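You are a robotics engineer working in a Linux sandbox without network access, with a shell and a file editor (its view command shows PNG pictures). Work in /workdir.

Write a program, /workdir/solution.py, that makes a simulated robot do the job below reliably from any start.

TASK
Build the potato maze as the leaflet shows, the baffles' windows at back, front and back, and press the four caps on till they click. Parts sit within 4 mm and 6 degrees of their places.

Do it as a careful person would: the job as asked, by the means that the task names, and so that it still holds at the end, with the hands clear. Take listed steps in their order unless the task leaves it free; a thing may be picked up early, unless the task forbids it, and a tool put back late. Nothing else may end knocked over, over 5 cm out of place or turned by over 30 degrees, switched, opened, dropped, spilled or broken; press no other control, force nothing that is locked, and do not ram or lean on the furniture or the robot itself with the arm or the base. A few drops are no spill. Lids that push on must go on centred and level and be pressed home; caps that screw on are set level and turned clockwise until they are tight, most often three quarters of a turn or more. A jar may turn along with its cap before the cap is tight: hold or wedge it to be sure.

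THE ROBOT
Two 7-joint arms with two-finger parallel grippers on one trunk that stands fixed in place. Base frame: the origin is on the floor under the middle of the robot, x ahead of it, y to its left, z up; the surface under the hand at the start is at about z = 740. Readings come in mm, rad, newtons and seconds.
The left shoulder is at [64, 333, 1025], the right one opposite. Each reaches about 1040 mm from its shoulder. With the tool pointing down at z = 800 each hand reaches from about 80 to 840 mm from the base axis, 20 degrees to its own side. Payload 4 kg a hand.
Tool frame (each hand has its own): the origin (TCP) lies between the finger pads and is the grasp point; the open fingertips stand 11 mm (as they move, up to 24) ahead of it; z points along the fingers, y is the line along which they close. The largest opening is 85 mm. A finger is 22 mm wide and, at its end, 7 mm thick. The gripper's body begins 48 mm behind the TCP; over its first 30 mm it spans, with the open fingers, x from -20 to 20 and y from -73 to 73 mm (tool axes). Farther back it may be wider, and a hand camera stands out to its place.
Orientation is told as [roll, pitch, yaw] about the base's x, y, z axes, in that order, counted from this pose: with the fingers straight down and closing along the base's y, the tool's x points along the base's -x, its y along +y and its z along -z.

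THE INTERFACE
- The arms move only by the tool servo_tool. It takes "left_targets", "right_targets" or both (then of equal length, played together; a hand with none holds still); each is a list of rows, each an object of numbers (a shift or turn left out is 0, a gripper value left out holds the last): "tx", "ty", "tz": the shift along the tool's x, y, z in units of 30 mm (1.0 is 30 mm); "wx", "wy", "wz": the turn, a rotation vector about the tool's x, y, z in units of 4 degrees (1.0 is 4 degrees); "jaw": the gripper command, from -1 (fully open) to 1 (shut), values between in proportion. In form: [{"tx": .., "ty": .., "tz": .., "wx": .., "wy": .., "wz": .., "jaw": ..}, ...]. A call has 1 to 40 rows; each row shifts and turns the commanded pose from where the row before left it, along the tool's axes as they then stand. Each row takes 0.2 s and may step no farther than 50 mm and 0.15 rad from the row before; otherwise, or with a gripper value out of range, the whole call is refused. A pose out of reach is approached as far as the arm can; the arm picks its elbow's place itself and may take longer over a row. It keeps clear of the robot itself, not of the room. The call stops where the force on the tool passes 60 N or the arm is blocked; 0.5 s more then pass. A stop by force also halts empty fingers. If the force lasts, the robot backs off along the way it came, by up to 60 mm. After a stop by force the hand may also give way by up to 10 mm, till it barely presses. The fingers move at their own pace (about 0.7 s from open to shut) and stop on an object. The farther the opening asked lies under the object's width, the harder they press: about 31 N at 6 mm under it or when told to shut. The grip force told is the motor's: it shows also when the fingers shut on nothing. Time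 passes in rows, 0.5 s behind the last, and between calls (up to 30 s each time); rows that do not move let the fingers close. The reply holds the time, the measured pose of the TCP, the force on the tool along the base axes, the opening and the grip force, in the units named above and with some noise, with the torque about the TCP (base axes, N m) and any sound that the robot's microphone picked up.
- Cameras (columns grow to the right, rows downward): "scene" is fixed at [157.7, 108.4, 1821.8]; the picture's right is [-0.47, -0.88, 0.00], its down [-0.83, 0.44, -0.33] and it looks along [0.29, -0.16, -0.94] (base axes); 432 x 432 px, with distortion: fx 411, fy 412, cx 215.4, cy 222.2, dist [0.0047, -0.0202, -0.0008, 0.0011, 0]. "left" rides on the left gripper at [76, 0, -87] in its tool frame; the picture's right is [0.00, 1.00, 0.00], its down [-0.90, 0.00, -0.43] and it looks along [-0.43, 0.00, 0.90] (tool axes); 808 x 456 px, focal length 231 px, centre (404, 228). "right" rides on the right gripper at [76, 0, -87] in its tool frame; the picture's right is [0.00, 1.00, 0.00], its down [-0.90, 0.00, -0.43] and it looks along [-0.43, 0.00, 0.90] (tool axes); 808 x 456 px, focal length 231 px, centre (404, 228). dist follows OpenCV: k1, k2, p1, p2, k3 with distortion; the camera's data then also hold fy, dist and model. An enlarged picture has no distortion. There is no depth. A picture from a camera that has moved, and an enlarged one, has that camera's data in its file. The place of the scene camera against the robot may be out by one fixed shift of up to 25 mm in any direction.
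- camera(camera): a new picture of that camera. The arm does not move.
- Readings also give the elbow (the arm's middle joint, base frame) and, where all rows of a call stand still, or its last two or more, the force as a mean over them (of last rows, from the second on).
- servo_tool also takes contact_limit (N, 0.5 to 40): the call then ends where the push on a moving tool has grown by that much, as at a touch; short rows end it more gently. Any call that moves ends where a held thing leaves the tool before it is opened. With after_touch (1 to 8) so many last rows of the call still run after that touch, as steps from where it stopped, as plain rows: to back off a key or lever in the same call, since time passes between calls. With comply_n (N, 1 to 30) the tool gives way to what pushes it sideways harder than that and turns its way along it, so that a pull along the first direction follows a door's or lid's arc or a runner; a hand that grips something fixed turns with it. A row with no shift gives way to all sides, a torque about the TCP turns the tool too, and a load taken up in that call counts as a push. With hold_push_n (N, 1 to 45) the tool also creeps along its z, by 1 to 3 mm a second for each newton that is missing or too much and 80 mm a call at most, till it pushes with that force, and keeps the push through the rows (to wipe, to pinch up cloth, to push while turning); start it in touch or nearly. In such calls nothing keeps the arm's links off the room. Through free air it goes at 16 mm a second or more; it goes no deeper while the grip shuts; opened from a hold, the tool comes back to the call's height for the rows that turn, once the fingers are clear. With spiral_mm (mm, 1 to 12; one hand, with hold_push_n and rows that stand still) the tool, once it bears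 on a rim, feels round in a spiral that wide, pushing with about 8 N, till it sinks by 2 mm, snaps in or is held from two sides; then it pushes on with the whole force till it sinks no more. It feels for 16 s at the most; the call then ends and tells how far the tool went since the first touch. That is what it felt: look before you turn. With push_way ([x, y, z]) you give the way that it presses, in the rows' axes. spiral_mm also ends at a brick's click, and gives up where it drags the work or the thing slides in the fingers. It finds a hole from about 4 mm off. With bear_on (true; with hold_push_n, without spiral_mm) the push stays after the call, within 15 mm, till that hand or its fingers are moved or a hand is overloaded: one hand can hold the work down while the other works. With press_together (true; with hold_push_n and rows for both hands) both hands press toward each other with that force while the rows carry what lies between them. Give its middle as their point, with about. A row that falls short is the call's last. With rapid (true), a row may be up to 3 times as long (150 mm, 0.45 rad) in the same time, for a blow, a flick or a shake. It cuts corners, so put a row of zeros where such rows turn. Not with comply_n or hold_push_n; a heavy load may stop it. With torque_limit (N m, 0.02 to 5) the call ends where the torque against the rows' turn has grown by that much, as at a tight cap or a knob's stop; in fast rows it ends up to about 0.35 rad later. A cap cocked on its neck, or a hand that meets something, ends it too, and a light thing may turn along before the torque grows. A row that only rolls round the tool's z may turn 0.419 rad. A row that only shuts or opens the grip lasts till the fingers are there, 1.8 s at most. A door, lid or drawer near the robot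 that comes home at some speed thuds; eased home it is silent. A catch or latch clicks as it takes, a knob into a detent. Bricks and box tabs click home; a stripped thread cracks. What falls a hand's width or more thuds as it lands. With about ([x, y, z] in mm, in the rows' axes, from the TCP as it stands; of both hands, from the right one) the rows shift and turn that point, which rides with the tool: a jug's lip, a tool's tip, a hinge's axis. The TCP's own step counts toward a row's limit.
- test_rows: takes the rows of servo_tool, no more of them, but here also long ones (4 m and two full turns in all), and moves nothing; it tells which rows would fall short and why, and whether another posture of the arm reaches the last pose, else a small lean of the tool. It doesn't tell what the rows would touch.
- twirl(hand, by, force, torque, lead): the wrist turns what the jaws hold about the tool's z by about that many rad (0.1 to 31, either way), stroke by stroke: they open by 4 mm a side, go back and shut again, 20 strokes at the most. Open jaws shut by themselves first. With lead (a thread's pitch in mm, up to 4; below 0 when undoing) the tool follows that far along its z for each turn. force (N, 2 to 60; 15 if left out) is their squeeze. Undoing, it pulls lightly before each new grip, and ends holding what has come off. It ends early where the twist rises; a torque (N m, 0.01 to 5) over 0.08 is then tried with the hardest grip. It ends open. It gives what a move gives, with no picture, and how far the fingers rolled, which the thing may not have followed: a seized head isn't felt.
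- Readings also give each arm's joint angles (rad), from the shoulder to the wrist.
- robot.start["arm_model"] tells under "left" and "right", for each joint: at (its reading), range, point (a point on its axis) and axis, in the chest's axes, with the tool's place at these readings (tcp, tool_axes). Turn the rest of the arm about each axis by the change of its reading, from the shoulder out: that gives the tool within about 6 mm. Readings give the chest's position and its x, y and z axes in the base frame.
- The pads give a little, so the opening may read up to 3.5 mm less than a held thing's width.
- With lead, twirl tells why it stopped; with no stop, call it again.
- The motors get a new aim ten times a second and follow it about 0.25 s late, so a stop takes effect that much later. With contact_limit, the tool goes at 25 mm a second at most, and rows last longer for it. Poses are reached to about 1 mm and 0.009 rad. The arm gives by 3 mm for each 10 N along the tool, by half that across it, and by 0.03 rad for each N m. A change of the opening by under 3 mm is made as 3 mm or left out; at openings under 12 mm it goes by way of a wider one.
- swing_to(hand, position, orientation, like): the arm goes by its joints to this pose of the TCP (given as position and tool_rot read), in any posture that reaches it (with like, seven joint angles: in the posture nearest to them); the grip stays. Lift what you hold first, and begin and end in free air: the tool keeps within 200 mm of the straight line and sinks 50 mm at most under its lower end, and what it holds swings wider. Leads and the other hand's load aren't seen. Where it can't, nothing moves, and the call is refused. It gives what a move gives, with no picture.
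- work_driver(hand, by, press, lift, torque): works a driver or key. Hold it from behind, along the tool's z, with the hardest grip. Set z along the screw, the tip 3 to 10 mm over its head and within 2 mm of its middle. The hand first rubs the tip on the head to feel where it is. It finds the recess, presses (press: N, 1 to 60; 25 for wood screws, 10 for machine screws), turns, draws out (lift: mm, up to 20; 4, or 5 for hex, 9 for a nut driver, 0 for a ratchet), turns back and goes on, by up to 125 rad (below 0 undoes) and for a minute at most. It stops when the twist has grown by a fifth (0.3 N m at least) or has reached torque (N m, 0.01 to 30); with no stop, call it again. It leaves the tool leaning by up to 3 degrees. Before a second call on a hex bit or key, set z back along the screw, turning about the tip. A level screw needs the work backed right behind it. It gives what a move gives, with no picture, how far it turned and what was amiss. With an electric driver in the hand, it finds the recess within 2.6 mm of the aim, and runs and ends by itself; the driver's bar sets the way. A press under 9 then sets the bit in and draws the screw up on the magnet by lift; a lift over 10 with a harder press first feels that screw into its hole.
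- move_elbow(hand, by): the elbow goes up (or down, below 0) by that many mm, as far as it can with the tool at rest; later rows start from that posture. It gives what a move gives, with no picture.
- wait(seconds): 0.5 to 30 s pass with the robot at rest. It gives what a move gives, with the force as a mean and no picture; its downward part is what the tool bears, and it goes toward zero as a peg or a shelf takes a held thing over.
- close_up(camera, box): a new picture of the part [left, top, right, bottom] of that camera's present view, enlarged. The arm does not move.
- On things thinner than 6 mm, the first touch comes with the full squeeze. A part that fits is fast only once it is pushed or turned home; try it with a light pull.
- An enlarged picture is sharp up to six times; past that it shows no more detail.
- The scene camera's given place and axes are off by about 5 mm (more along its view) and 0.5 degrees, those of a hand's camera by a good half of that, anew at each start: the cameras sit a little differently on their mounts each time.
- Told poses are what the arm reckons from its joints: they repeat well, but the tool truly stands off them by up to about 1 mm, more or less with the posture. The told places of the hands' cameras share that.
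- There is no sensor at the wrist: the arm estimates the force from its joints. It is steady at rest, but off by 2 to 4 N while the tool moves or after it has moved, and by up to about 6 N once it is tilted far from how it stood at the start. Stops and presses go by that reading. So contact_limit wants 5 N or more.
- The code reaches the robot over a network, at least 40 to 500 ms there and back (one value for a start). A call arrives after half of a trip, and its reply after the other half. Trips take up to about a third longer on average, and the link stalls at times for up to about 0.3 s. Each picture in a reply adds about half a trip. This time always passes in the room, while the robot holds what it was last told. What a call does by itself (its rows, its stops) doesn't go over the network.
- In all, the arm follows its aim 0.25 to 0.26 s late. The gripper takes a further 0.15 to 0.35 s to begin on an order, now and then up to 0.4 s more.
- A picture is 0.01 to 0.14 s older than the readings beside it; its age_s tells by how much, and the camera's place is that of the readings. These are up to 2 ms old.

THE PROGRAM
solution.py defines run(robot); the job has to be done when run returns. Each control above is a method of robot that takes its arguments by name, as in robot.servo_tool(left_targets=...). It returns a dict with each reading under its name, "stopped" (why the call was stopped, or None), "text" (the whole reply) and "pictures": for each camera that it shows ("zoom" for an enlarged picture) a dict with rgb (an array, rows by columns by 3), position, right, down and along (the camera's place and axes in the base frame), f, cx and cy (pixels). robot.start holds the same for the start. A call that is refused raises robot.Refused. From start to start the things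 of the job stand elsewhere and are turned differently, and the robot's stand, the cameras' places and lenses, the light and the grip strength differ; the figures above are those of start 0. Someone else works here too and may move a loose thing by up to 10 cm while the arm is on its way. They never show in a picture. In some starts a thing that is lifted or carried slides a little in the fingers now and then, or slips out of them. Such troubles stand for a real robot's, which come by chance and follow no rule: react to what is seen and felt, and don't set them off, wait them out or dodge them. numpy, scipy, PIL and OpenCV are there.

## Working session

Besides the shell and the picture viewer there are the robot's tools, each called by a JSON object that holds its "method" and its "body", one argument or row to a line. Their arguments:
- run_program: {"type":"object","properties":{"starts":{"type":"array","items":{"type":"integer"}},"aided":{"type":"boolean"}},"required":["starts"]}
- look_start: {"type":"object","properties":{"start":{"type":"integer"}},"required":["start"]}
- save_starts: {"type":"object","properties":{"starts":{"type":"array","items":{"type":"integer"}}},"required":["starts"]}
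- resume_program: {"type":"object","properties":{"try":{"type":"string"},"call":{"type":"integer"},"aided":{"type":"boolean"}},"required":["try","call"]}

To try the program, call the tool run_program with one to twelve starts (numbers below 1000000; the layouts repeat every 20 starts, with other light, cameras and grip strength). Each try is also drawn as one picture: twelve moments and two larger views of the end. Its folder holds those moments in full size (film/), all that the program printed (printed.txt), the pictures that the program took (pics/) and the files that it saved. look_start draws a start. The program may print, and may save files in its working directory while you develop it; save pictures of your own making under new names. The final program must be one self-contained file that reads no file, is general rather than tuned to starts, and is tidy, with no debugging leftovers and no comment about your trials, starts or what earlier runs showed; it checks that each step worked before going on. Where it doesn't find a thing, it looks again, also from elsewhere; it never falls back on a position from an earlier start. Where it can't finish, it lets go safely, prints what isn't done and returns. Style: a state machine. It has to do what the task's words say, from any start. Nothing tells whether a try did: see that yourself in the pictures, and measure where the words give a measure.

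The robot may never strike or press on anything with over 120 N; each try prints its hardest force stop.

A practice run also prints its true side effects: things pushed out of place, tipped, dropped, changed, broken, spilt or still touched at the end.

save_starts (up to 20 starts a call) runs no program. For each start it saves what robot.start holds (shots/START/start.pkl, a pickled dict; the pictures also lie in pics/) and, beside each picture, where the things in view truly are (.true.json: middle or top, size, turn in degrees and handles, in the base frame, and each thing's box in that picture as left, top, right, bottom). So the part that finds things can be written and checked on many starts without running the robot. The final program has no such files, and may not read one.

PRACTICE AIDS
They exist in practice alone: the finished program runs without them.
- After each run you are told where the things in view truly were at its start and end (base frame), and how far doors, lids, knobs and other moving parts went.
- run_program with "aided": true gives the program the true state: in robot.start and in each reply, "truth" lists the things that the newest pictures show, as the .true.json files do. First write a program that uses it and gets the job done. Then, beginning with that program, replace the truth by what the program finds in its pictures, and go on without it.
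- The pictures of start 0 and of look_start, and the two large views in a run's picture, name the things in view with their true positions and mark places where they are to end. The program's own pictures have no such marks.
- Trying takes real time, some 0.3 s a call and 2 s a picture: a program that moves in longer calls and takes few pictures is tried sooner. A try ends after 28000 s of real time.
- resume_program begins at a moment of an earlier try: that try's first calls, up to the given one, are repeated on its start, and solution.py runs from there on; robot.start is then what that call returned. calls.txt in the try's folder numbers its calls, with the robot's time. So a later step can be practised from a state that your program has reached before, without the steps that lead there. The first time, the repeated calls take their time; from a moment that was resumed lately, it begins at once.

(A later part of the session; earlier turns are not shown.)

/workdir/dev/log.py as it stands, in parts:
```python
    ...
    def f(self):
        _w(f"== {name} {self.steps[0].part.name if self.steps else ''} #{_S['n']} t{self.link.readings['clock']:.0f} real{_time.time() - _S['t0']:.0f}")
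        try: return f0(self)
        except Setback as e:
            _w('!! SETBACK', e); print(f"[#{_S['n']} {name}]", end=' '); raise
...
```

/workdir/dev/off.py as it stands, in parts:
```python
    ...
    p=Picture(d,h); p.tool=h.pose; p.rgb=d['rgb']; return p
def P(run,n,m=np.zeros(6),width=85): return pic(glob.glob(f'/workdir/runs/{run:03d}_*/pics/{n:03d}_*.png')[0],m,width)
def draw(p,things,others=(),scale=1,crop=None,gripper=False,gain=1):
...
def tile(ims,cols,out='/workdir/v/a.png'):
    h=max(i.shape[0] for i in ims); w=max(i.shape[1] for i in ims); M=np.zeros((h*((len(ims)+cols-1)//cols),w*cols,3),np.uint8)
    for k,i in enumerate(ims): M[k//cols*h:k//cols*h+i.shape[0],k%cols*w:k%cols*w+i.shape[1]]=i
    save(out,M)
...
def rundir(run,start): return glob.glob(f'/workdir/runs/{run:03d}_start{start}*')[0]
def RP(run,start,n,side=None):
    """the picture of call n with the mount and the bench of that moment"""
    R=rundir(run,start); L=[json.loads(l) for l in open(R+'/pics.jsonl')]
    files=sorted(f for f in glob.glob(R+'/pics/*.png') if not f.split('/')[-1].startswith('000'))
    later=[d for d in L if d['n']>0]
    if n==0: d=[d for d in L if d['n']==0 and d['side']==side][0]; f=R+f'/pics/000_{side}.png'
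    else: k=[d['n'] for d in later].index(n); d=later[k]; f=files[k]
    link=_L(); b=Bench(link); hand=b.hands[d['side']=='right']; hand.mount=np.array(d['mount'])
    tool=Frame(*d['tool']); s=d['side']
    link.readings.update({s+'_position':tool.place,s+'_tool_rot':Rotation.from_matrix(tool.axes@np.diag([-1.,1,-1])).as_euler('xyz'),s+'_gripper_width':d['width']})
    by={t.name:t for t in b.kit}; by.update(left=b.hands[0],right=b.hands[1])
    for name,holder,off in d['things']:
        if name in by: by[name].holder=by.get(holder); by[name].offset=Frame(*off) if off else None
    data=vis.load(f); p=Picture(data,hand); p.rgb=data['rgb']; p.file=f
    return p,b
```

{"method": "run_program", "body": {
  "starts": [100,101,102,103,104,105,106,107,108,109,110,111],
  "aided": true
}}

```text
start 100: the program ran to its end; ended at 772 s after 428 calls; force stops 0; side effects: none; picture: runs/021_start100/film.png
truly, at the start (base frame, mm): maze base middle [420.0, -50.0, 752.0], turned -162.0 degrees; window wall middle [348.0, 235.0, 791.0], turned -78.0 degrees; black baffle middle [387.0, 244.0, 798.0], turned -78.0 degrees; black baffle middle [426.0, 252.0, 798.0], turned -78.0 degrees; black baffle middle [466.0, 260.0, 798.0], turned -78.0 degrees; short wall middle [505.0, 269.0, 791.0], turned -78.0 degrees; clear pane middle [544.0, 277.0, 791.0], turned -78.0 degrees; long wall middle [583.0, 285.0, 791.0], turned -78.0 degrees; corner post middle [459.0, -303.0, 811.0], turned -97.0 degrees; corner post middle [453.0, -356.0, 811.0], turned -97.0 degrees; corner post middle [447.0, -410.0, 811.0], turned -97.0 degrees; corner post middle [440.0, -464.0, 811.0], turned -97.0 degrees; clay pot middle [380.0, -290.0, 762.0], turned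 -97.0 degrees; seed potato middle [372.0, -362.0, 772.0], turned -97.0 degrees; maze lid middle [559.0, -396.0, 757.0], turned -97.0 degrees; post cap middle [392.0, -422.0, 752.0], turned 83.0 degrees
truly, at the end (base frame, mm): maze base middle [420.0, -50.0, 752.0], turned -162.0 degrees; window wall middle [350.0, 236.0, 791.0], turned -78.0 degrees; black baffle middle [319.0, 0.0, 761.0], turned -73.0 degrees; black baffle middle [401.0, -56.0, 801.0], turned 108.0 degrees; black baffle middle [417.0, -204.0, 795.0], turned 121.0 degrees; short wall middle [521.0, -19.0, 808.0], turned -72.0 degrees; clear pane middle [321.0, 72.0, 755.0], turned -12.0 degrees; long wall middle [403.0, -166.0, 755.0], turned 17.0 degrees; corner post middle [535.0, -66.0, 809.0], turned -72.0 degrees; corner post middle [336.0, -130.0, 809.0], turned -162.0 degrees; corner post middle [292.0, -6.0, 773.0], turned 17.0 degrees; corner post middle [505.0, 30.0, 809.0], turned -162.0 degrees; clay pot middle [478.0, -32.0, 776.0], turned -79.0 degrees; seed potato middle [479.0, -31.0, 812.0], turned -94.0 degrees; maze lid middle [559.0, -395.0, 757.0], turned -97.0 degrees; post cap middle [401.0, -370.0, 752.0], turned 82.0 degrees
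[#146 insert] [#197 insert] [#225 insert] [#369 take] calls 428 clock 771 real 950

start 101: the program ran to its end; ended at 814 s after 435 calls; force stops 0; side effects: none; picture: runs/021_start101/film.png
truly, at the start (base frame, mm): maze base middle [609.0, 85.0, 752.0], turned -89.0 degrees; window wall middle [459.0, 388.0, 791.0], turned -84.0 degrees; black baffle middle [499.0, 393.0, 798.0], turned -84.0 degrees; black baffle middle [539.0, 397.0, 798.0], turned -84.0 degrees; black baffle middle [578.0, 402.0, 798.0], turned -84.0 degrees; short wall middle [618.0, 406.0, 791.0], turned -84.0 degrees; clear pane middle [658.0, 411.0, 791.0], turned -84.0 degrees; long wall middle [698.0, 415.0, 791.0], turned -84.0 degrees; corner post middle [530.0, -214.0, 811.0], turned -82.0 degrees; corner post middle [537.0, -268.0, 811.0], turned -82.0 degrees; corner post middle [544.0, -321.0, 811.0], turned -82.0 degrees; corner post middle [552.0, -375.0, 811.0], turned -82.0 degrees; clay pot middle [450.0, -221.0, 762.0], turned -82.0 degrees; seed potato middle [460.0, -293.0, 772.0], turned -82.0 degrees; maze lid middle [650.0, -280.0, 757.0], turned -82.0 degrees; post cap middle [494.0, -346.0, 752.0], turned 98.0 degrees
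truly, at the end (base frame, mm): maze base middle [610.0, 85.0, 752.0], turned -89.0 degrees; window wall middle [611.0, -20.0, 808.0], turned 1.0 degrees; black baffle middle [609.0, 99.0, 801.0], turned 1.0 degrees; black baffle middle [610.0, 65.0, 801.0], turned -179.0 degrees; black baffle middle [611.0, 17.0, 801.0], turned 1.0 degrees; short wall middle [621.0, 142.0, 810.0], turned -179.0 degrees; clear pane middle [508.0, 113.0, 757.0], turned 97.0 degrees; long wall middle [696.0, 416.0, 791.0], turned -84.0 degrees; corner post middle [658.0, 192.0, 809.0], turned -89.0 degrees; corner post middle [661.0, -19.0, 809.0], turned -89.0 degrees; corner post middle [562.0, -21.0, 809.0], turned 91.0 degrees; corner post middle [558.0, 189.0, 809.0], turned -89.0 degrees; maze lid middle [469.0, 85.0, 767.0], turned -92.0 degrees; post cap middle [494.0, -347.0, 752.0], turned 99.0 degrees; post cap middle [501.0, -396.0, 752.0], turned 105.0 degrees; post cap middle [446.0, -353.0, 752.0], turned 104.0 degrees
calls 435 clock 813 real 1005

start 102: the program ran to its end; ended at 683 s after 383 calls; force stops 0; side effects: none; picture: runs/021_start102/film.png
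truly, at the start (base frame, mm): maze base middle [486.0, 36.0, 752.0], turned -32.0 degrees; window wall middle [353.0, 292.0, 791.0], turned -72.0 degrees; black baffle middle [390.0, 305.0, 798.0], turned -72.0 degrees; black baffle middle [428.0, 317.0, 798.0], turned -72.0 degrees; black baffle middle [466.0, 330.0, 798.0], turned -72.0 degrees; short wall middle [504.0, 342.0, 791.0], turned -72.0 degrees; clear pane middle [542.0, 355.0, 791.0], turned -72.0 degrees; long wall middle [580.0, 368.0, 791.0], turned -72.0 degrees; corner post middle [424.0, -193.0, 811.0], turned -94.0 degrees; corner post middle [420.0, -246.0, 811.0], turned -94.0 degrees; corner post middle [416.0, -300.0, 811.0], turned -94.0 degrees; corner post middle [411.0, -354.0, 811.0], turned -94.0 degrees; clay pot middle [345.0, -182.0, 762.0], turned -94.0 degrees; seed potato middle [339.0, -255.0, 772.0], turned -94.0 degrees; maze lid middle [527.0, -282.0, 757.0], turned -94.0 degrees; post cap middle [361.0, -314.0, 752.0], turned 86.0 degrees
truly, at the end (base frame, mm): maze base middle [486.0, 36.0, 752.0], turned -32.0 degrees; window wall middle [351.0, 293.0, 791.0], turned -72.0 degrees; black baffle middle [473.0, 44.0, 801.0], turned 58.0 degrees; black baffle middle [502.0, 25.0, 801.0], turned -122.0 degrees; black baffle middle [472.0, 332.0, 798.0], turned -72.0 degrees; short wall middle [504.0, 342.0, 791.0], turned -72.0 degrees; clear pane middle [371.0, 87.0, 818.0], turned -55.0 degrees; long wall middle [583.0, 367.0, 792.0], turned -72.0 degrees; corner post middle [422.0, 133.0, 809.0], turned 148.0 degrees; corner post middle [601.0, 24.0, 809.0], turned -122.0 degrees; corner post middle [490.0, -161.0, 763.0], turned -136.0 degrees; corner post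 middle [368.0, 47.0, 809.0], turned -32.0 degrees; clay pot middle [435.0, 67.0, 776.0], turned -121.0 degrees; seed potato middle [398.0, -70.0, 757.0], turned 15.0 degrees; maze lid middle [529.0, -284.0, 757.0], turned -95.0 degrees; post cap middle [360.0, -314.0, 752.0], turned 87.0 degrees
[#243 take] calls 383 clock 683 real 790

start 103: the program ran to its end; ended at 726 s after 406 calls; force stops 0; side effects: none; picture: runs/021_start103/film.png
truly, at the start (base frame, mm): maze base middle [456.0, 10.0, 752.0], turned 110.0 degrees; window wall middle [422.0, 354.0, 791.0], turned -86.0 degrees; black baffle middle [461.0, 357.0, 798.0], turned -86.0 degrees; black baffle middle [501.0, 359.0, 798.0], turned -86.0 degrees; black baffle middle [541.0, 362.0, 798.0], turned -86.0 degrees; short wall middle [581.0, 365.0, 791.0], turned -86.0 degrees; clear pane middle [621.0, 367.0, 791.0], turned -86.0 degrees; long wall middle [661.0, 370.0, 791.0], turned -86.0 degrees; corner post middle [493.0, -237.0, 811.0], turned -84.0 degrees; corner post middle [499.0, -291.0, 811.0], turned -84.0 degrees; corner post middle [505.0, -344.0, 811.0], turned -84.0 degrees; corner post middle [511.0, -398.0, 811.0], turned -84.0 degrees; clay pot middle [413.0, -241.0, 762.0], turned -84.0 degrees; seed potato middle [421.0, -314.0, 772.0], turned -84.0 degrees; maze lid middle [611.0, -306.0, 757.0], turned -84.0 degrees; post cap middle [454.0, -368.0, 752.0], turned 96.0 degrees
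truly, at the end (base frame, mm): maze base middle [457.0, 10.0, 752.0], turned 110.0 degrees; window wall middle [422.0, 110.0, 808.0], turned -160.0 degrees; black baffle middle [480.0, 233.0, 760.0], turned 146.0 degrees; black baffle middle [450.0, 29.0, 801.0], turned 20.0 degrees; black baffle middle [436.0, 68.0, 801.0], turned -160.0 degrees; short wall middle [587.0, 366.0, 791.0], turned -86.0 degrees; clear pane middle [474.0, 204.0, 756.0], turned -172.0 degrees; long wall middle [410.0, -7.0, 809.0], turned -70.0 degrees; corner post middle [446.0, -106.0, 809.0], turned -160.0 degrees; corner post middle [374.0, 92.0, 809.0], turned -70.0 degrees; corner post middle [468.0, 126.0, 809.0], turned -70.0 degrees; corner post middle [545.0, -164.0, 762.0], turned 96.0 degrees; clay pot middle [478.0, -47.0, 776.0], turned -64.0 degrees; seed potato middle [512.0, 103.0, 756.0], turned -172.0 degrees; maze lid middle [615.0, -307.0, 757.0], turned -84.0 degrees; post cap middle [453.0, -369.0, 752.0], turned 103.0 degrees
calls 406 clock 726 real 875

start 104: the program ran to its end; ended at 778 s after 406 calls; force stops 0; side effects: none; picture: runs/021_start104/film.png
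truly, at the start (base frame, mm): maze base middle [535.0, 107.0, 752.0], turned 8.0 degrees; window wall middle [407.0, 358.0, 791.0], turned -97.0 degrees; black baffle middle [447.0, 353.0, 798.0], turned -97.0 degrees; black baffle middle [487.0, 348.0, 798.0], turned -97.0 degrees; black baffle middle [526.0, 343.0, 798.0], turned -97.0 degrees; short wall middle [566.0, 338.0, 791.0], turned -97.0 degrees; clear pane middle [606.0, 334.0, 791.0], turned -97.0 degrees; long wall middle [646.0, 329.0, 791.0], turned -97.0 degrees; corner post middle [496.0, -150.0, 811.0], turned -81.0 degrees; corner post middle [505.0, -203.0, 811.0], turned -81.0 degrees; corner post middle [513.0, -256.0, 811.0], turned -81.0 degrees; corner post middle [522.0, -310.0, 811.0], turned -81.0 degrees; clay pot middle [416.0, -159.0, 762.0], turned -81.0 degrees; seed potato middle [428.0, -231.0, 772.0], turned -81.0 degrees; maze lid middle [617.0, -212.0, 757.0], turned -81.0 degrees; post cap middle [464.0, -283.0, 752.0], turned 99.0 degrees
truly, at the end (base frame, mm): maze base middle [535.0, 107.0, 752.0], turned 8.0 degrees; window wall middle [406.0, 359.0, 791.0], turned -97.0 degrees; black baffle middle [514.0, 104.0, 801.0], turned 98.0 degrees; black baffle middle [558.0, 110.0, 801.0], turned -82.0 degrees; black baffle middle [533.0, 344.0, 798.0], turned -97.0 degrees; short wall middle [567.0, 339.0, 792.0], turned -97.0 degrees; clear pane middle [601.0, 253.0, 807.0], turned -119.0 degrees; long wall middle [651.0, 330.0, 791.0], turned -97.0 degrees; corner post middle [496.0, -150.0, 811.0], turned -81.0 degrees; corner post middle [632.0, 171.0, 809.0], turned -82.0 degrees; corner post middle [646.0, 72.0, 809.0], turned -172.0 degrees; corner post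 middle [438.0, 43.0, 809.0], turned -82.0 degrees; clay pot middle [475.0, 99.0, 776.0], turned -118.0 degrees; seed potato middle [479.0, 85.0, 811.0], turned -165.0 degrees; maze lid middle [618.0, -210.0, 757.0], turned -81.0 degrees; post cap middle [474.0, -227.0, 752.0], turned -109.0 degrees
[#327 take] calls 406 clock 777 real 913

start 105: the program ran to its end; ended at 752 s after 402 calls; force stops 0; side effects: none; picture: runs/021_start105/film.png
truly, at the start (base frame, mm): maze base middle [416.0, 31.0, 752.0], turned 48.0 degrees; window wall middle [328.0, 365.0, 791.0], turned -88.0 degrees; black baffle middle [368.0, 367.0, 798.0], turned -88.0 degrees; black baffle middle [408.0, 369.0, 798.0], turned -88.0 degrees; black baffle middle [448.0, 371.0, 798.0], turned -88.0 degrees; short wall middle [488.0, 372.0, 791.0], turned -88.0 degrees; clear pane middle [528.0, 374.0, 791.0], turned -88.0 degrees; long wall middle [568.0, 376.0, 791.0], turned -88.0 degrees; corner post middle [425.0, -215.0, 811.0], turned -96.0 degrees; corner post middle [419.0, -268.0, 811.0], turned -96.0 degrees; corner post middle [414.0, -322.0, 811.0], turned -96.0 degrees; corner post middle [408.0, -376.0, 811.0], turned -96.0 degrees; clay pot middle [346.0, -202.0, 762.0], turned -96.0 degrees; seed potato middle [338.0, -275.0, 772.0], turned -96.0 degrees; maze lid middle [526.0, -306.0, 757.0], turned -96.0 degrees; post cap middle [359.0, -334.0, 752.0], turned 84.0 degrees
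truly, at the end (base frame, mm): maze base middle [416.0, 31.0, 752.0], turned 48.0 degrees; window wall middle [302.0, 184.0, 784.0], turned 78.0 degrees; black baffle middle [406.0, 19.0, 801.0], turned 138.0 degrees; black baffle middle [410.0, 369.0, 798.0], turned -88.0 degrees; black baffle middle [457.0, 76.0, 801.0], turned 138.0 degrees; short wall middle [486.0, 373.0, 791.0], turned -88.0 degrees; clear pane middle [452.0, -4.0, 809.0], turned -132.0 degrees; long wall middle [564.0, -6.0, 742.0], turned -114.0 degrees; corner post middle [309.0, -14.0, 809.0], turned -132.0 degrees; corner post middle [448.0, 143.0, 809.0], turned -132.0 degrees; corner post middle [523.0, 76.0, 809.0], turned -131.0 degrees; corner post middle [383.0, -81.0, 809.0], turned -42.0 degrees; clay pot middle [376.0, -15.0, 776.0], turned -92.0 degrees; seed potato middle [387.0, -24.0, 809.0], turned -139.0 degrees; maze lid middle [524.0, -307.0, 757.0], turned -96.0 degrees; post cap middle [473.0, 38.0, 774.0], turned 137.0 degrees
calls 402 clock 751 real 952

start 106: the program ran to its end; ended at 745 s after 385 calls; force stops 0; side effects: none; picture: runs/021_start106/film.png
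truly, at the start (base frame, mm): maze base middle [428.0, 20.0, 752.0], turned 153.0 degrees; window wall middle [389.0, 364.0, 791.0], turned -70.0 degrees; black baffle middle [426.0, 378.0, 798.0], turned -70.0 degrees; black baffle middle [464.0, 391.0, 798.0], turned -70.0 degrees; black baffle middle [502.0, 405.0, 798.0], turned -70.0 degrees; short wall middle [540.0, 418.0, 791.0], turned -70.0 degrees; clear pane middle [577.0, 432.0, 791.0], turned -70.0 degrees; long wall middle [615.0, 445.0, 791.0], turned -70.0 degrees; corner post middle [444.0, -245.0, 811.0], turned -80.0 degrees; corner post middle [453.0, -298.0, 811.0], turned -80.0 degrees; corner post middle [463.0, -351.0, 811.0], turned -80.0 degrees; corner post middle [472.0, -404.0, 811.0], turned -80.0 degrees; clay pot middle [365.0, -255.0, 762.0], turned -80.0 degrees; seed potato middle [377.0, -327.0, 772.0], turned -80.0 degrees; maze lid middle [566.0, -305.0, 757.0], turned -80.0 degrees; post cap middle [414.0, -378.0, 752.0], turned 100.0 degrees
truly, at the end (base frame, mm): maze base middle [428.0, 20.0, 752.0], turned 153.0 degrees; window wall middle [450.0, 201.0, 746.0], turned -17.0 degrees; black baffle middle [445.0, 10.0, 801.0], turned -117.0 degrees; black baffle middle [397.0, 132.0, 759.0], turned 153.0 degrees; black baffle middle [508.0, 406.0, 798.0], turned -70.0 degrees; short wall middle [540.0, 418.0, 791.0], turned -70.0 degrees; clear pane middle [494.0, 284.0, 764.0], turned -55.0 degrees; long wall middle [620.0, 446.0, 791.0], turned -70.0 degrees; corner post middle [499.0, -73.0, 809.0], turned -117.0 degrees; corner post middle [312.0, 23.0, 809.0], turned 63.0 degrees; corner post middle [334.0, -152.0, 750.0], turned 54.0 degrees; corner post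 middle [544.0, 16.0, 809.0], turned -27.0 degrees; clay pot middle [482.0, -9.0, 776.0], turned -62.0 degrees; seed potato middle [397.0, -219.0, 759.0], turned 85.0 degrees; maze lid middle [565.0, -306.0, 757.0], turned -80.0 degrees; post cap middle [437.0, -204.0, 752.0], turned 117.0 degrees
[#245 take] calls 385 clock 744 real 853

start 107: the program ran to its end; ended at 854 s after 398 calls; force stops 0; side effects: none; picture: runs/021_start107/film.png
truly, at the start (base frame, mm): maze base middle [454.0, 59.0, 752.0], turned -14.0 degrees; window wall middle [375.0, 365.0, 791.0], turned -99.0 degrees; black baffle middle [414.0, 358.0, 798.0], turned -99.0 degrees; black baffle middle [453.0, 352.0, 798.0], turned -99.0 degrees; black baffle middle [493.0, 345.0, 798.0], turned -99.0 degrees; short wall middle [533.0, 339.0, 791.0], turned -99.0 degrees; clear pane middle [572.0, 333.0, 791.0], turned -99.0 degrees; long wall middle [612.0, 326.0, 791.0], turned -99.0 degrees; corner post middle [437.0, -151.0, 811.0], turned -86.0 degrees; corner post middle [441.0, -205.0, 811.0], turned -86.0 degrees; corner post middle [445.0, -259.0, 811.0], turned -86.0 degrees; corner post middle [448.0, -313.0, 811.0], turned -86.0 degrees; clay pot middle [357.0, -152.0, 762.0], turned -86.0 degrees; seed potato middle [362.0, -225.0, 772.0], turned -86.0 degrees; maze lid middle [552.0, -224.0, 757.0], turned -86.0 degrees; post cap middle [393.0, -280.0, 752.0], turned 94.0 degrees
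truly, at the end (base frame, mm): maze base middle [454.0, 59.0, 752.0], turned -14.0 degrees; window wall middle [636.0, 37.0, 742.0], turned 75.0 degrees; black baffle middle [420.0, 356.0, 798.0], turned -99.0 degrees; black baffle middle [432.0, 188.0, 742.0], turned 80.0 degrees; black baffle middle [517.0, 43.0, 801.0], turned 76.0 degrees; short wall middle [538.0, 336.0, 798.0], turned -100.0 degrees; clear pane middle [572.0, 333.0, 791.0], turned -99.0 degrees; long wall middle [466.0, 108.0, 809.0], turned 166.0 degrees; corner post middle [364.0, 133.0, 809.0], turned 166.0 degrees; corner post middle [568.0, 82.0, 809.0], turned -14.0 degrees; corner post middle [545.0, -13.0, 809.0], turned -14.0 degrees; corner post middle [424.0, 14.0, 780.0], turned -104.0 degrees; clay pot middle [395.0, 74.0, 776.0], turned -104.0 degrees; seed potato middle [396.0, 74.0, 812.0], turned -131.0 degrees; maze lid middle [412.0, -42.0, 787.0], turned -23.0 degrees; post cap middle [392.0, -282.0, 752.0], turned 90.0 degrees
[#301 take] [#391 take] calls 398 clock 853 real 1038

start 108: the program ran to its end; ended at 716 s after 401 calls; force stops 0; side effects: none; picture: runs/021_start108/film.png
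truly, at the start (base frame, mm): maze base middle [496.0, 55.0, 752.0], turned -4.0 degrees; window wall middle [463.0, 296.0, 791.0], turned -78.0 degrees; black baffle middle [502.0, 304.0, 798.0], turned -78.0 degrees; black baffle middle [541.0, 313.0, 798.0], turned -78.0 degrees; black baffle middle [580.0, 321.0, 798.0], turned -78.0 degrees; short wall middle [619.0, 329.0, 791.0], turned -78.0 degrees; clear pane middle [658.0, 337.0, 791.0], turned -78.0 degrees; long wall middle [698.0, 345.0, 791.0], turned -78.0 degrees; corner post middle [531.0, -165.0, 811.0], turned -88.0 degrees; corner post middle [533.0, -219.0, 811.0], turned -88.0 degrees; corner post middle [535.0, -273.0, 811.0], turned -88.0 degrees; corner post middle [537.0, -327.0, 811.0], turned -88.0 degrees; clay pot middle [451.0, -164.0, 762.0], turned -88.0 degrees; seed potato middle [454.0, -237.0, 772.0], turned -88.0 degrees; maze lid middle [644.0, -242.0, 757.0], turned -88.0 degrees; post cap middle [483.0, -293.0, 752.0], turned 92.0 degrees
truly, at the end (base frame, mm): maze base middle [496.0, 55.0, 752.0], turned -4.0 degrees; window wall middle [545.0, 271.0, 764.0], turned 11.0 degrees; black baffle middle [476.0, 56.0, 801.0], turned 86.0 degrees; black baffle middle [596.0, 158.0, 756.0], turned 12.0 degrees; black baffle middle [586.0, 323.0, 798.0], turned -78.0 degrees; short wall middle [619.0, 329.0, 791.0], turned -78.0 degrees; clear pane middle [493.0, 6.0, 809.0], turned -4.0 degrees; long wall middle [703.0, 345.0, 791.0], turned -78.0 degrees; corner post middle [395.0, 113.0, 809.0], turned 176.0 degrees; corner post middle [708.0, 107.0, 750.0], turned -162.0 degrees; corner post middle [597.0, -2.0, 809.0], turned -94.0 degrees; corner post middle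 [388.0, 13.0, 809.0], turned -94.0 degrees; clay pot middle [434.0, 59.0, 776.0], turned -104.0 degrees; seed potato middle [448.0, -237.0, 772.0], turned -95.0 degrees; maze lid middle [617.0, -197.0, 770.0], turned -72.0 degrees; post cap middle [467.0, 107.0, 772.0], turned 58.0 degrees
[#177 insert] [#258 take] calls 401 clock 716 real 842

start 109: the program ran to its end; ended at 743 s after 415 calls; force stops 0; side effects: none; picture: runs/021_start109/film.png
truly, at the start (base frame, mm): maze base middle [452.0, 182.0, 752.0], turned -77.0 degrees; window wall middle [298.0, 497.0, 791.0], turned -93.0 degrees; black baffle middle [338.0, 495.0, 798.0], turned -93.0 degrees; black baffle middle [378.0, 492.0, 798.0], turned -93.0 degrees; black baffle middle [418.0, 490.0, 798.0], turned -93.0 degrees; short wall middle [458.0, 488.0, 791.0], turned -93.0 degrees; clear pane middle [498.0, 485.0, 791.0], turned -93.0 degrees; long wall middle [538.0, 483.0, 791.0], turned -93.0 degrees; corner post middle [399.0, -72.0, 811.0], turned -82.0 degrees; corner post middle [406.0, -126.0, 811.0], turned -82.0 degrees; corner post middle [413.0, -179.0, 811.0], turned -82.0 degrees; corner post middle [421.0, -233.0, 811.0], turned -82.0 degrees; clay pot middle [319.0, -79.0, 762.0], turned -82.0 degrees; seed potato middle [329.0, -151.0, 772.0], turned -82.0 degrees; maze lid middle [519.0, -138.0, 757.0], turned -82.0 degrees; post cap middle [363.0, -204.0, 752.0], turned 98.0 degrees
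truly, at the end (base frame, mm): maze base middle [452.0, 182.0, 752.0], turned -77.0 degrees; window wall middle [301.0, 498.0, 792.0], turned -93.0 degrees; black baffle middle [448.0, 197.0, 801.0], turned 13.0 degrees; black baffle middle [534.0, 152.0, 764.0], turned -86.0 degrees; black baffle middle [596.0, 133.0, 742.0], turned 122.0 degrees; short wall middle [429.0, 284.0, 808.0], turned -167.0 degrees; clear pane middle [284.0, 161.0, 742.0], turned 70.0 degrees; long wall middle [570.0, 187.0, 758.0], turned 115.0 degrees; corner post middle [477.0, 295.0, 809.0], turned -77.0 degrees; corner post middle [524.0, 90.0, 809.0], turned -77.0 degrees; corner post middle [380.0, 273.0, 809.0], turned -167.0 degrees; clay pot middle [388.0, 16.0, 758.0], turned 91.0 degrees; seed potato middle [337.0, -100.0, 772.0], turned -85.0 degrees; maze lid middle [347.0, 104.0, 782.0], turned -78.0 degrees; post cap middle [383.0, -33.0, 752.0], turned -64.0 degrees; post cap middle [297.0, -146.0, 752.0], turned -144.0 degrees
[#48 take] [#184 insert] [#292 insert] calls 415 clock 743 real 938

start 110: the program ran to its end; ended at 742 s after 436 calls; force stops 0; side effects: none; picture: runs/021_start110/film.png
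truly, at the start (base frame, mm): maze base middle [444.0, 53.0, 752.0], turned 106.0 degrees; window wall middle [295.0, 332.0, 791.0], turned -81.0 degrees; black baffle middle [334.0, 338.0, 798.0], turned -81.0 degrees; black baffle middle [374.0, 344.0, 798.0], turned -81.0 degrees; black baffle middle [413.0, 350.0, 798.0], turned -81.0 degrees; short wall middle [453.0, 357.0, 791.0], turned -81.0 degrees; clear pane middle [493.0, 363.0, 791.0], turned -81.0 degrees; long wall middle [532.0, 369.0, 791.0], turned -81.0 degrees; corner post middle [367.0, -187.0, 811.0], turned -87.0 degrees; corner post middle [370.0, -241.0, 811.0], turned -87.0 degrees; corner post middle [373.0, -295.0, 811.0], turned -87.0 degrees; corner post middle [376.0, -349.0, 811.0], turned -87.0 degrees; clay pot middle [287.0, -188.0, 762.0], turned -87.0 degrees; seed potato middle [291.0, -261.0, 772.0], turned -87.0 degrees; maze lid middle [481.0, -262.0, 757.0], turned -87.0 degrees; post cap middle [321.0, -316.0, 752.0], turned 93.0 degrees
truly, at the end (base frame, mm): maze base middle [444.0, 53.0, 752.0], turned 106.0 degrees; window wall middle [417.0, 154.0, 808.0], turned -165.0 degrees; black baffle middle [450.0, 34.0, 801.0], turned -164.0 degrees; black baffle middle [437.0, 78.0, 801.0], turned 16.0 degrees; black baffle middle [429.0, 111.0, 801.0], turned -164.0 degrees; clear pane middle [610.0, 97.0, 785.0], turned -76.0 degrees; long wall middle [396.0, 40.0, 809.0], turned -75.0 degrees; corner post middle [424.0, -62.0, 809.0], turned -74.0 degrees; corner post middle [368.0, 140.0, 809.0], turned 106.0 degrees; corner post middle [465.0, 167.0, 809.0], turned 106.0 degrees; clay pot middle [462.0, -7.0, 776.0], turned 48.0 degrees; maze lid middle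 [445.0, 53.0, 867.0], turned -74.0 degrees; post cap middle [465.0, 167.0, 869.0], turned 64.0 degrees; post cap middle [368.0, 141.0, 869.0], turned 124.0 degrees; post cap middle [425.0, -62.0, 869.0], turned 158.0 degrees; post cap middle [521.0, -35.0, 869.0], turned 80.0 degrees
calls 436 clock 742 real 1000

start 111: the program ran to its end; ended at 715 s after 405 calls; force stops 0; side effects: none; picture: runs/021_start111/film.png
truly, at the start (base frame, mm): maze base middle [498.0, -23.0, 752.0], turned -66.0 degrees; window wall middle [459.0, 411.0, 791.0], turned -115.0 degrees; black baffle middle [495.0, 395.0, 798.0], turned -115.0 degrees; black baffle middle [532.0, 378.0, 798.0], turned -115.0 degrees; black baffle middle [568.0, 361.0, 798.0], turned -115.0 degrees; short wall middle [604.0, 345.0, 791.0], turned -115.0 degrees; clear pane middle [641.0, 328.0, 791.0], turned -115.0 degrees; long wall middle [677.0, 311.0, 791.0], turned -115.0 degrees; corner post middle [525.0, -315.0, 811.0], turned -91.0 degrees; corner post middle [524.0, -369.0, 811.0], turned -91.0 degrees; corner post middle [523.0, -423.0, 811.0], turned -91.0 degrees; corner post middle [521.0, -477.0, 811.0], turned -91.0 degrees; clay pot middle [446.0, -309.0, 762.0], turned -91.0 degrees; seed potato middle [444.0, -382.0, 772.0], turned -91.0 degrees; maze lid middle [633.0, -399.0, 757.0], turned -91.0 degrees; post cap middle [469.0, -439.0, 752.0], turned 89.0 degrees
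truly, at the end (base frame, mm): maze base middle [498.0, -23.0, 752.0], turned -65.0 degrees; window wall middle [463.0, 408.0, 791.0], turned -115.0 degrees; black baffle middle [489.0, -4.0, 801.0], turned 25.0 degrees; black baffle middle [506.0, -41.0, 801.0], turned -155.0 degrees; black baffle middle [524.0, -82.0, 801.0], turned 25.0 degrees; short wall middle [425.0, 146.0, 742.0], turned -139.0 degrees; clear pane middle [529.0, 110.0, 786.0], turned 155.0 degrees; long wall middle [543.0, -2.0, 809.0], turned 115.0 degrees; corner post middle [409.0, 52.0, 809.0], turned -66.0 degrees; corner post middle [581.0, -245.0, 750.0], turned -86.0 degrees; corner post middle [587.0, -98.0, 809.0], turned 114.0 degrees; corner post middle [499.0, 92.0, 809.0], turned -65.0 degrees; clay pot middle [473.0, 32.0, 776.0], turned -140.0 degrees; seed potato middle [471.0, 40.0, 805.0], turned 26.0 degrees; maze lid middle [554.0, -295.0, 777.0], turned -83.0 degrees; post cap middle [470.0, -438.0, 752.0], turned 87.0 degrees
calls 405 clock 715 real 873
```

```bash
cd /workdir && python3 - <<'E'
import json,glob,numpy as np
rows=[]
for R in sorted(glob.glob('runs/021_*')):
    for l in open(R+'/drops.jsonl'):
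        d=json.loads(l); t=d['truth']
        rows.append((d['name'].split()[0] if d['name'].split()[0] in('baffle','post','cap') else d['name'],d['mode'],R[-3:],d['pics'][0],t and t['tilt'],t and [int(z) for z in t['foot_top_z']],t and int(np.hypot(*(np.array(t['centre'])[:2]-d['where'][:2])))))
import itertools
for (name,mode),g in itertools.groupby(sorted(rows,key=lambda r:r[:2]),key=lambda r:r[:2]):
    print(name,mode,' '.join(f"[{r[2]}@{r[3]} t{r[4]} z{r[5][0]-740}-{r[5][1]-740} d{r[6]}]" if r[5] else f"[{r[2]}@{r[3]} none]" for r in g))
print(len(rows))
E
grep -h "DEV" runs/021_*/log.txt | cut -c1-130 | sort | uniq -c
```

```text
baffle carry [100@77 t90 z24-28 d74] [103@77 t77 z-1-42 d196] [106@105 t69 z-1-39 d51] [109@119 t90 z0-4 d159]
baffle descent [107@102 t90 z0-4 d142] [108@110 t104 z0-34 d126] [109@99 t70 z9-128 d36]
baffle fail [100@151 t23 z9-138 d19]
baffle lift [102@123 t6 z7-109 d4] [104@130 t0 z7-109 d1] [105@109 t0 z7-109 d0] [106@125 t6 z7-109 d3] [107@78 t6 z7-109 d4] [108@130 t0 z7-109 d0]
cap carry [100@426 none] [102@349 none] [102@381 none] [103@404 none] [104@352 none] [104@388 none] [104@404 none] [105@346 none] [105@362 t89 z20-48 d73] [105@384 none] [106@331 t0 z4-21 d80] [106@351 none] [107@347 none] [107@383 none] [108@345 t0 z24-41 d3] [108@365 none] [109@358 t0 z4-21 d143] [109@379 none] [109@396 none] [109@413 none] [111@371 none] [111@403 none]
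cap fail [100@374 t0 z4-21 d52] [107@396 none]
cap lift [100@394 none] [100@410 none] [101@378 t0 z4-21 d6] [101@400 none] [101@416 none] [101@432 none] [102@329 t0 z4-21 d3] [102@365 none] [103@350 none] [103@366 t0 z4-21 d1] [103@388 none] [104@368 t180 z4-21 d59] [105@400 none] [106@367 none] [106@383 none] [107@363 t0 z4-21 d2] [108@381 none] [108@397 none] [111@349 t0 z4-21 d1] [111@387 none]
clear pane carry [100@336 t72 z-1-30 d47] [101@337 t106 z0-34 d80] [102@288 t46 z-2-159 d117] [103@309 t74 z0-33 d92] [104@311 t8 z22-113 d92] [106@290 t90 z22-26 d46] [109@316 t90 z0-4 d86] [110@308 t0 z0-89 d10] [111@307 t16 z0-91 d52]
clear pane fail [107@306 t2 z7-96 d5]
lid carry [101@358 t12 z0-54 d7] [107@327 t18 z12-82 d26] [108@324 t7 z4-57 d40] [109@337 t12 z4-80 d53] [111@328 t3 z19-55 d92]
lid fail [104@331 t0 z4-31 d1]
lid lift [100@357 t0 z4-31 d0] [102@309 t0 z4-31 d2] [103@330 t0 z4-31 d3] [105@325 t0 z4-31 d1] [106@311 t0 z4-31 d2]
long wall carry [100@316 t107 z0-30 d45] [105@282 t90 z0-4 d87]
long wall descent [103@289 t0 z24-113 d4] [107@288 t0 z24-113 d6] [110@288 t0 z24-113 d1]
long wall fail [109@296 t74 z3-32 d68]
long wall lift [101@317 t6 z7-96 d5] [102@267 t0 z7-96 d2] [104@291 t6 z7-96 d4] [106@270 t6 z7-96 d7] [108@282 t6 z7-96 d5]
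post carry [102@190 t87 z9-37 d81] [103@220 t75 z-1-51 d148] [106@190 t90 z0-20 d190] [107@222 t0 z0-124 d76] [111@204 t90 z0-20 d134]
post descent [101@253 t0 z7-131 d1] [104@231 t0 z7-131 d1]
post fail [100@202 t5 z15-141 d5] [100@230 t0 z28-152 d0] [108@182 t90 z0-20 d105] [109@189 t90 z24-44 d94]
post lift [104@150 t0 z9-133 d1]
pot carry [109@37 t79 z8-88 d59]
pot descent [108@40 t0 z18-55 d2]
potato carry [101@58 t0 z4-59 d84] [102@59 t98 z-9-43 d88] [103@56 t97 z15-65 d104] [106@59 t100 z-7-45 d8]
potato descent [104@61 t54 z37-105 d15] [105@64 t64 z37-100 d15] [110@63 t13 z41-107 d4] [111@66 t75 z37-94 d9]
potato fail [109@53 t0 z4-59 d51]
potato lift [108@60 t0 z4-59 d6]
short wall carry [101@298 t27 z55-135 d16] [111@265 t77 z-1-33 d47]
short wall fail [102@248 t2 z7-96 d1] [106@250 t2 z7-96 d0] [108@263 t2 z7-96 d1]
short wall lift [103@265 t6 z7-96 d4] [104@271 t2 z7-96 d1] [105@262 t6 z7-96 d4] [107@264 t12 z6-110 d3]
window wall carry [105@243 t90 z0-88 d144] [106@233 t73 z-1-43 d201] [107@245 t90 z0-4 d53] [108@246 t90 z22-26 d204]
window wall descent [101@278 t0 z24-113 d1]
window wall lift [100@275 t1 z7-96 d0] [102@231 t6 z7-96 d2] [104@251 t6 z7-96 d3] [109@234 t1 z7-96 d2] [111@245 t2 z7-96 d2]
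133
      1 DEV setback the baffle 3 has not gone into its seat
      1 DEV setback the cap 1 has gone from under the hand
      1 DEV setback the left hand did not get where it should: stopped in row 1 (left hand): the force on the tool changed by as much as w
      3 DEV setback the left hand did not get where it should: stopped in row 2 (left hand): the force on the tool changed by as much as w
      1 DEV setback the long wall has not gone into its seat
      2 DEV setback the maze is no longer under the hand
      1 DEV setback the post 2 has not gone into its seat
      1 DEV setback the potato has gone from under the hand
      1 DEV setback the right hand did not get where it should: stopped in row 11 (right hand): the held thing left the tool; the commande
      1 DEV setback the right hand did not get where it should: stopped in row 2 (right hand): the force on the tool changed by as much as
      1 DEV setback the right hand did not get where it should: stopped in row 5 (right hand): the force on the tool changed by as much as
```

```bash
cd /workdir && cat > dev/dropset.py <<'E'
from off import *
def cases(run=21):
    out=[]
    for R in sorted(glob.glob(f'/workdir/runs/{run:03d}_*')):
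        for l in open(R+'/drops.jsonl'):
            d=json.loads(l); d['start']=int(R.split('start')[1]); d['run']=run; out.append(d)
    return out
def label(im,s):
    im=im.copy(); cv2.putText(im,s,(4,16),cv2.FONT_HERSHEY_SIMPLEX,0.5,(255,255,0),1,cv2.LINE_AA); return im
def rgb(d,k):
    R=rundir(d['run'],d['start']); L=[json.loads(l)['n'] for l in open(R+'/pics.jsonl')]; L=[n for n in L if n>0]
    files=sorted(f for f in glob.glob(R+'/pics/*.png') if not f.split('/')[-1].startswith('000'))
    return cv2.imread(files[L.index(d['pics'][k])])[...,::-1]
E
cd dev && python3 - <<'E'
from dropset import *
C=[d for d in cases() if d['truth'] and d['truth']['tilt']>7 and len(d['pics'])>2 and d['name'].split()[0] not in('potato','pot','cap','post')]
ims=[label(cv2.resize(rgb(d,2),None,fx=.4,fy=.4,interpolation=cv2.INTER_AREA),f"{d['start']}@{d['pics'][0]} {d['name']} t{d['truth']['tilt']}") for d in C]
print(len(ims)); tile(ims,5)
E
```

```text
29
```

View /workdir/v/a.png

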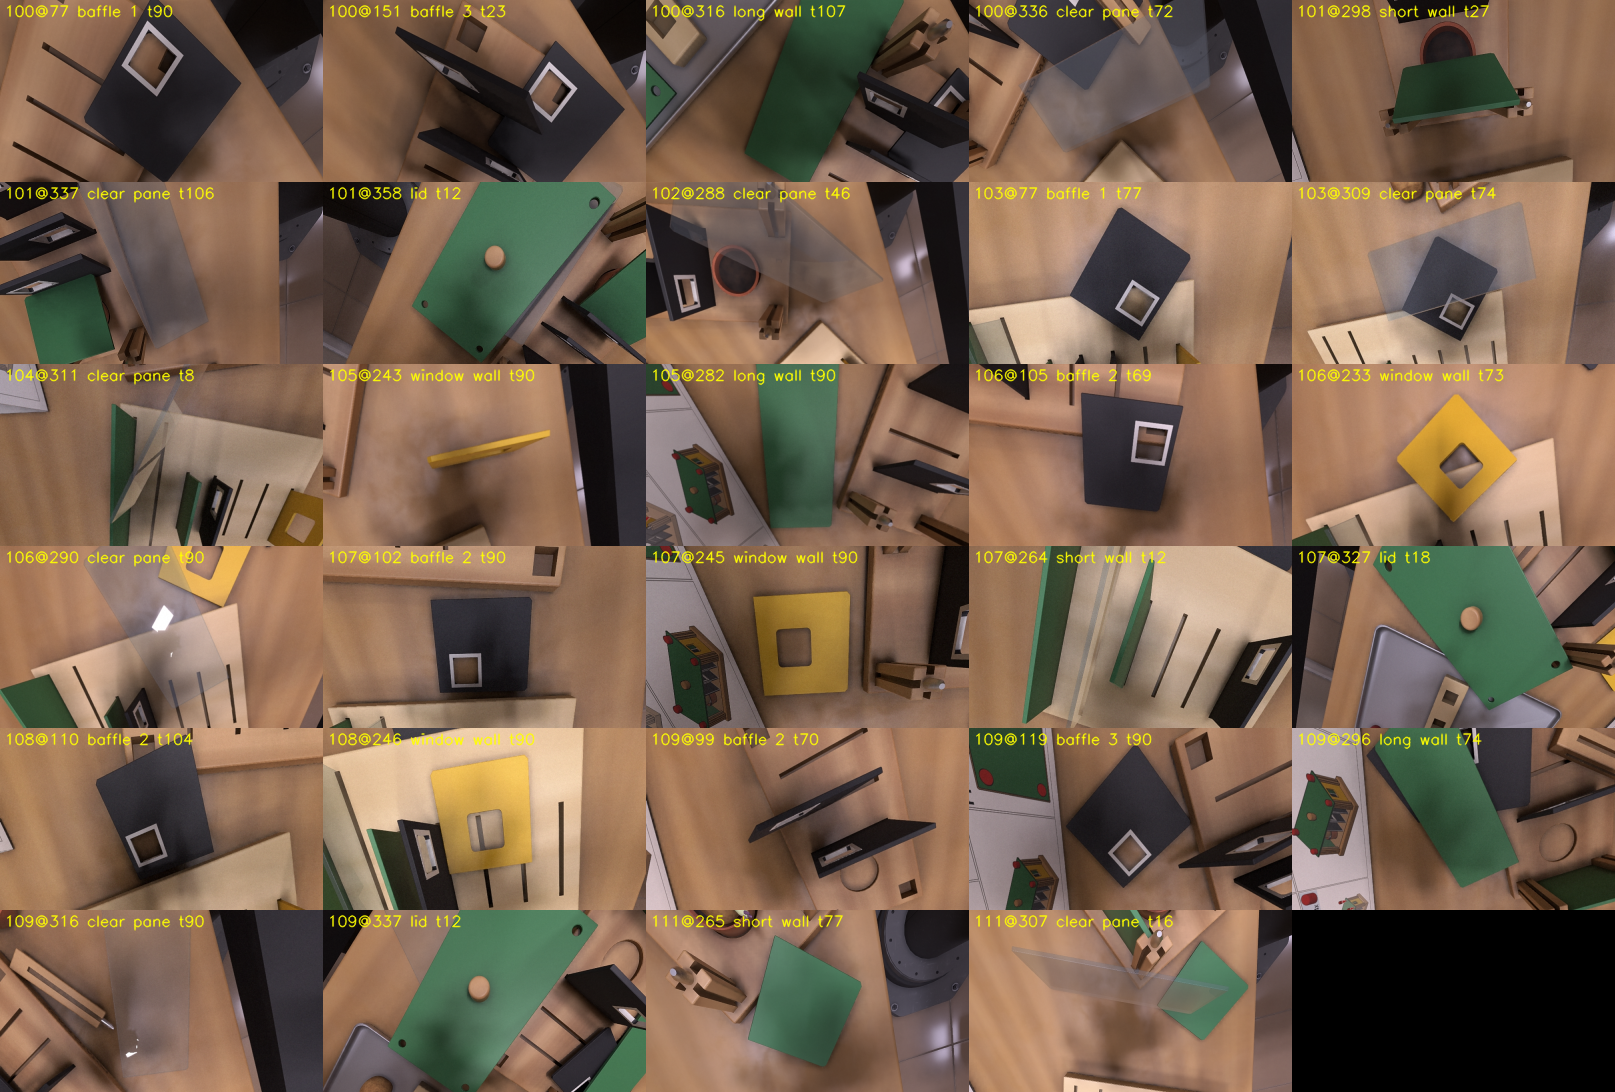

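```bash
cd /workdir/dev && python3 - <<'E'
from dropset import *
C=[d for d in cases() if d['truth'] and (d['truth']['tilt']>7 or d['name']=='potato') and len(d['pics'])>2 and d['name'].split()[0] in('potato','pot','cap','post')]
ims=[]
for d in C:
    for k in (2,3):
        im=rgb(d,k); im=im[:,176:632] if d['name'][:4]!='post' else im[:,176:632]
        ims.append(label(cv2.resize(im,(200,200),interpolation=cv2.INTER_AREA),f"{d['start']}@{d['pics'][0]} {d['name']} t{d['truth']['tilt']}"))
print(len(ims)); tile(ims,8)
E
```

```text
38
```

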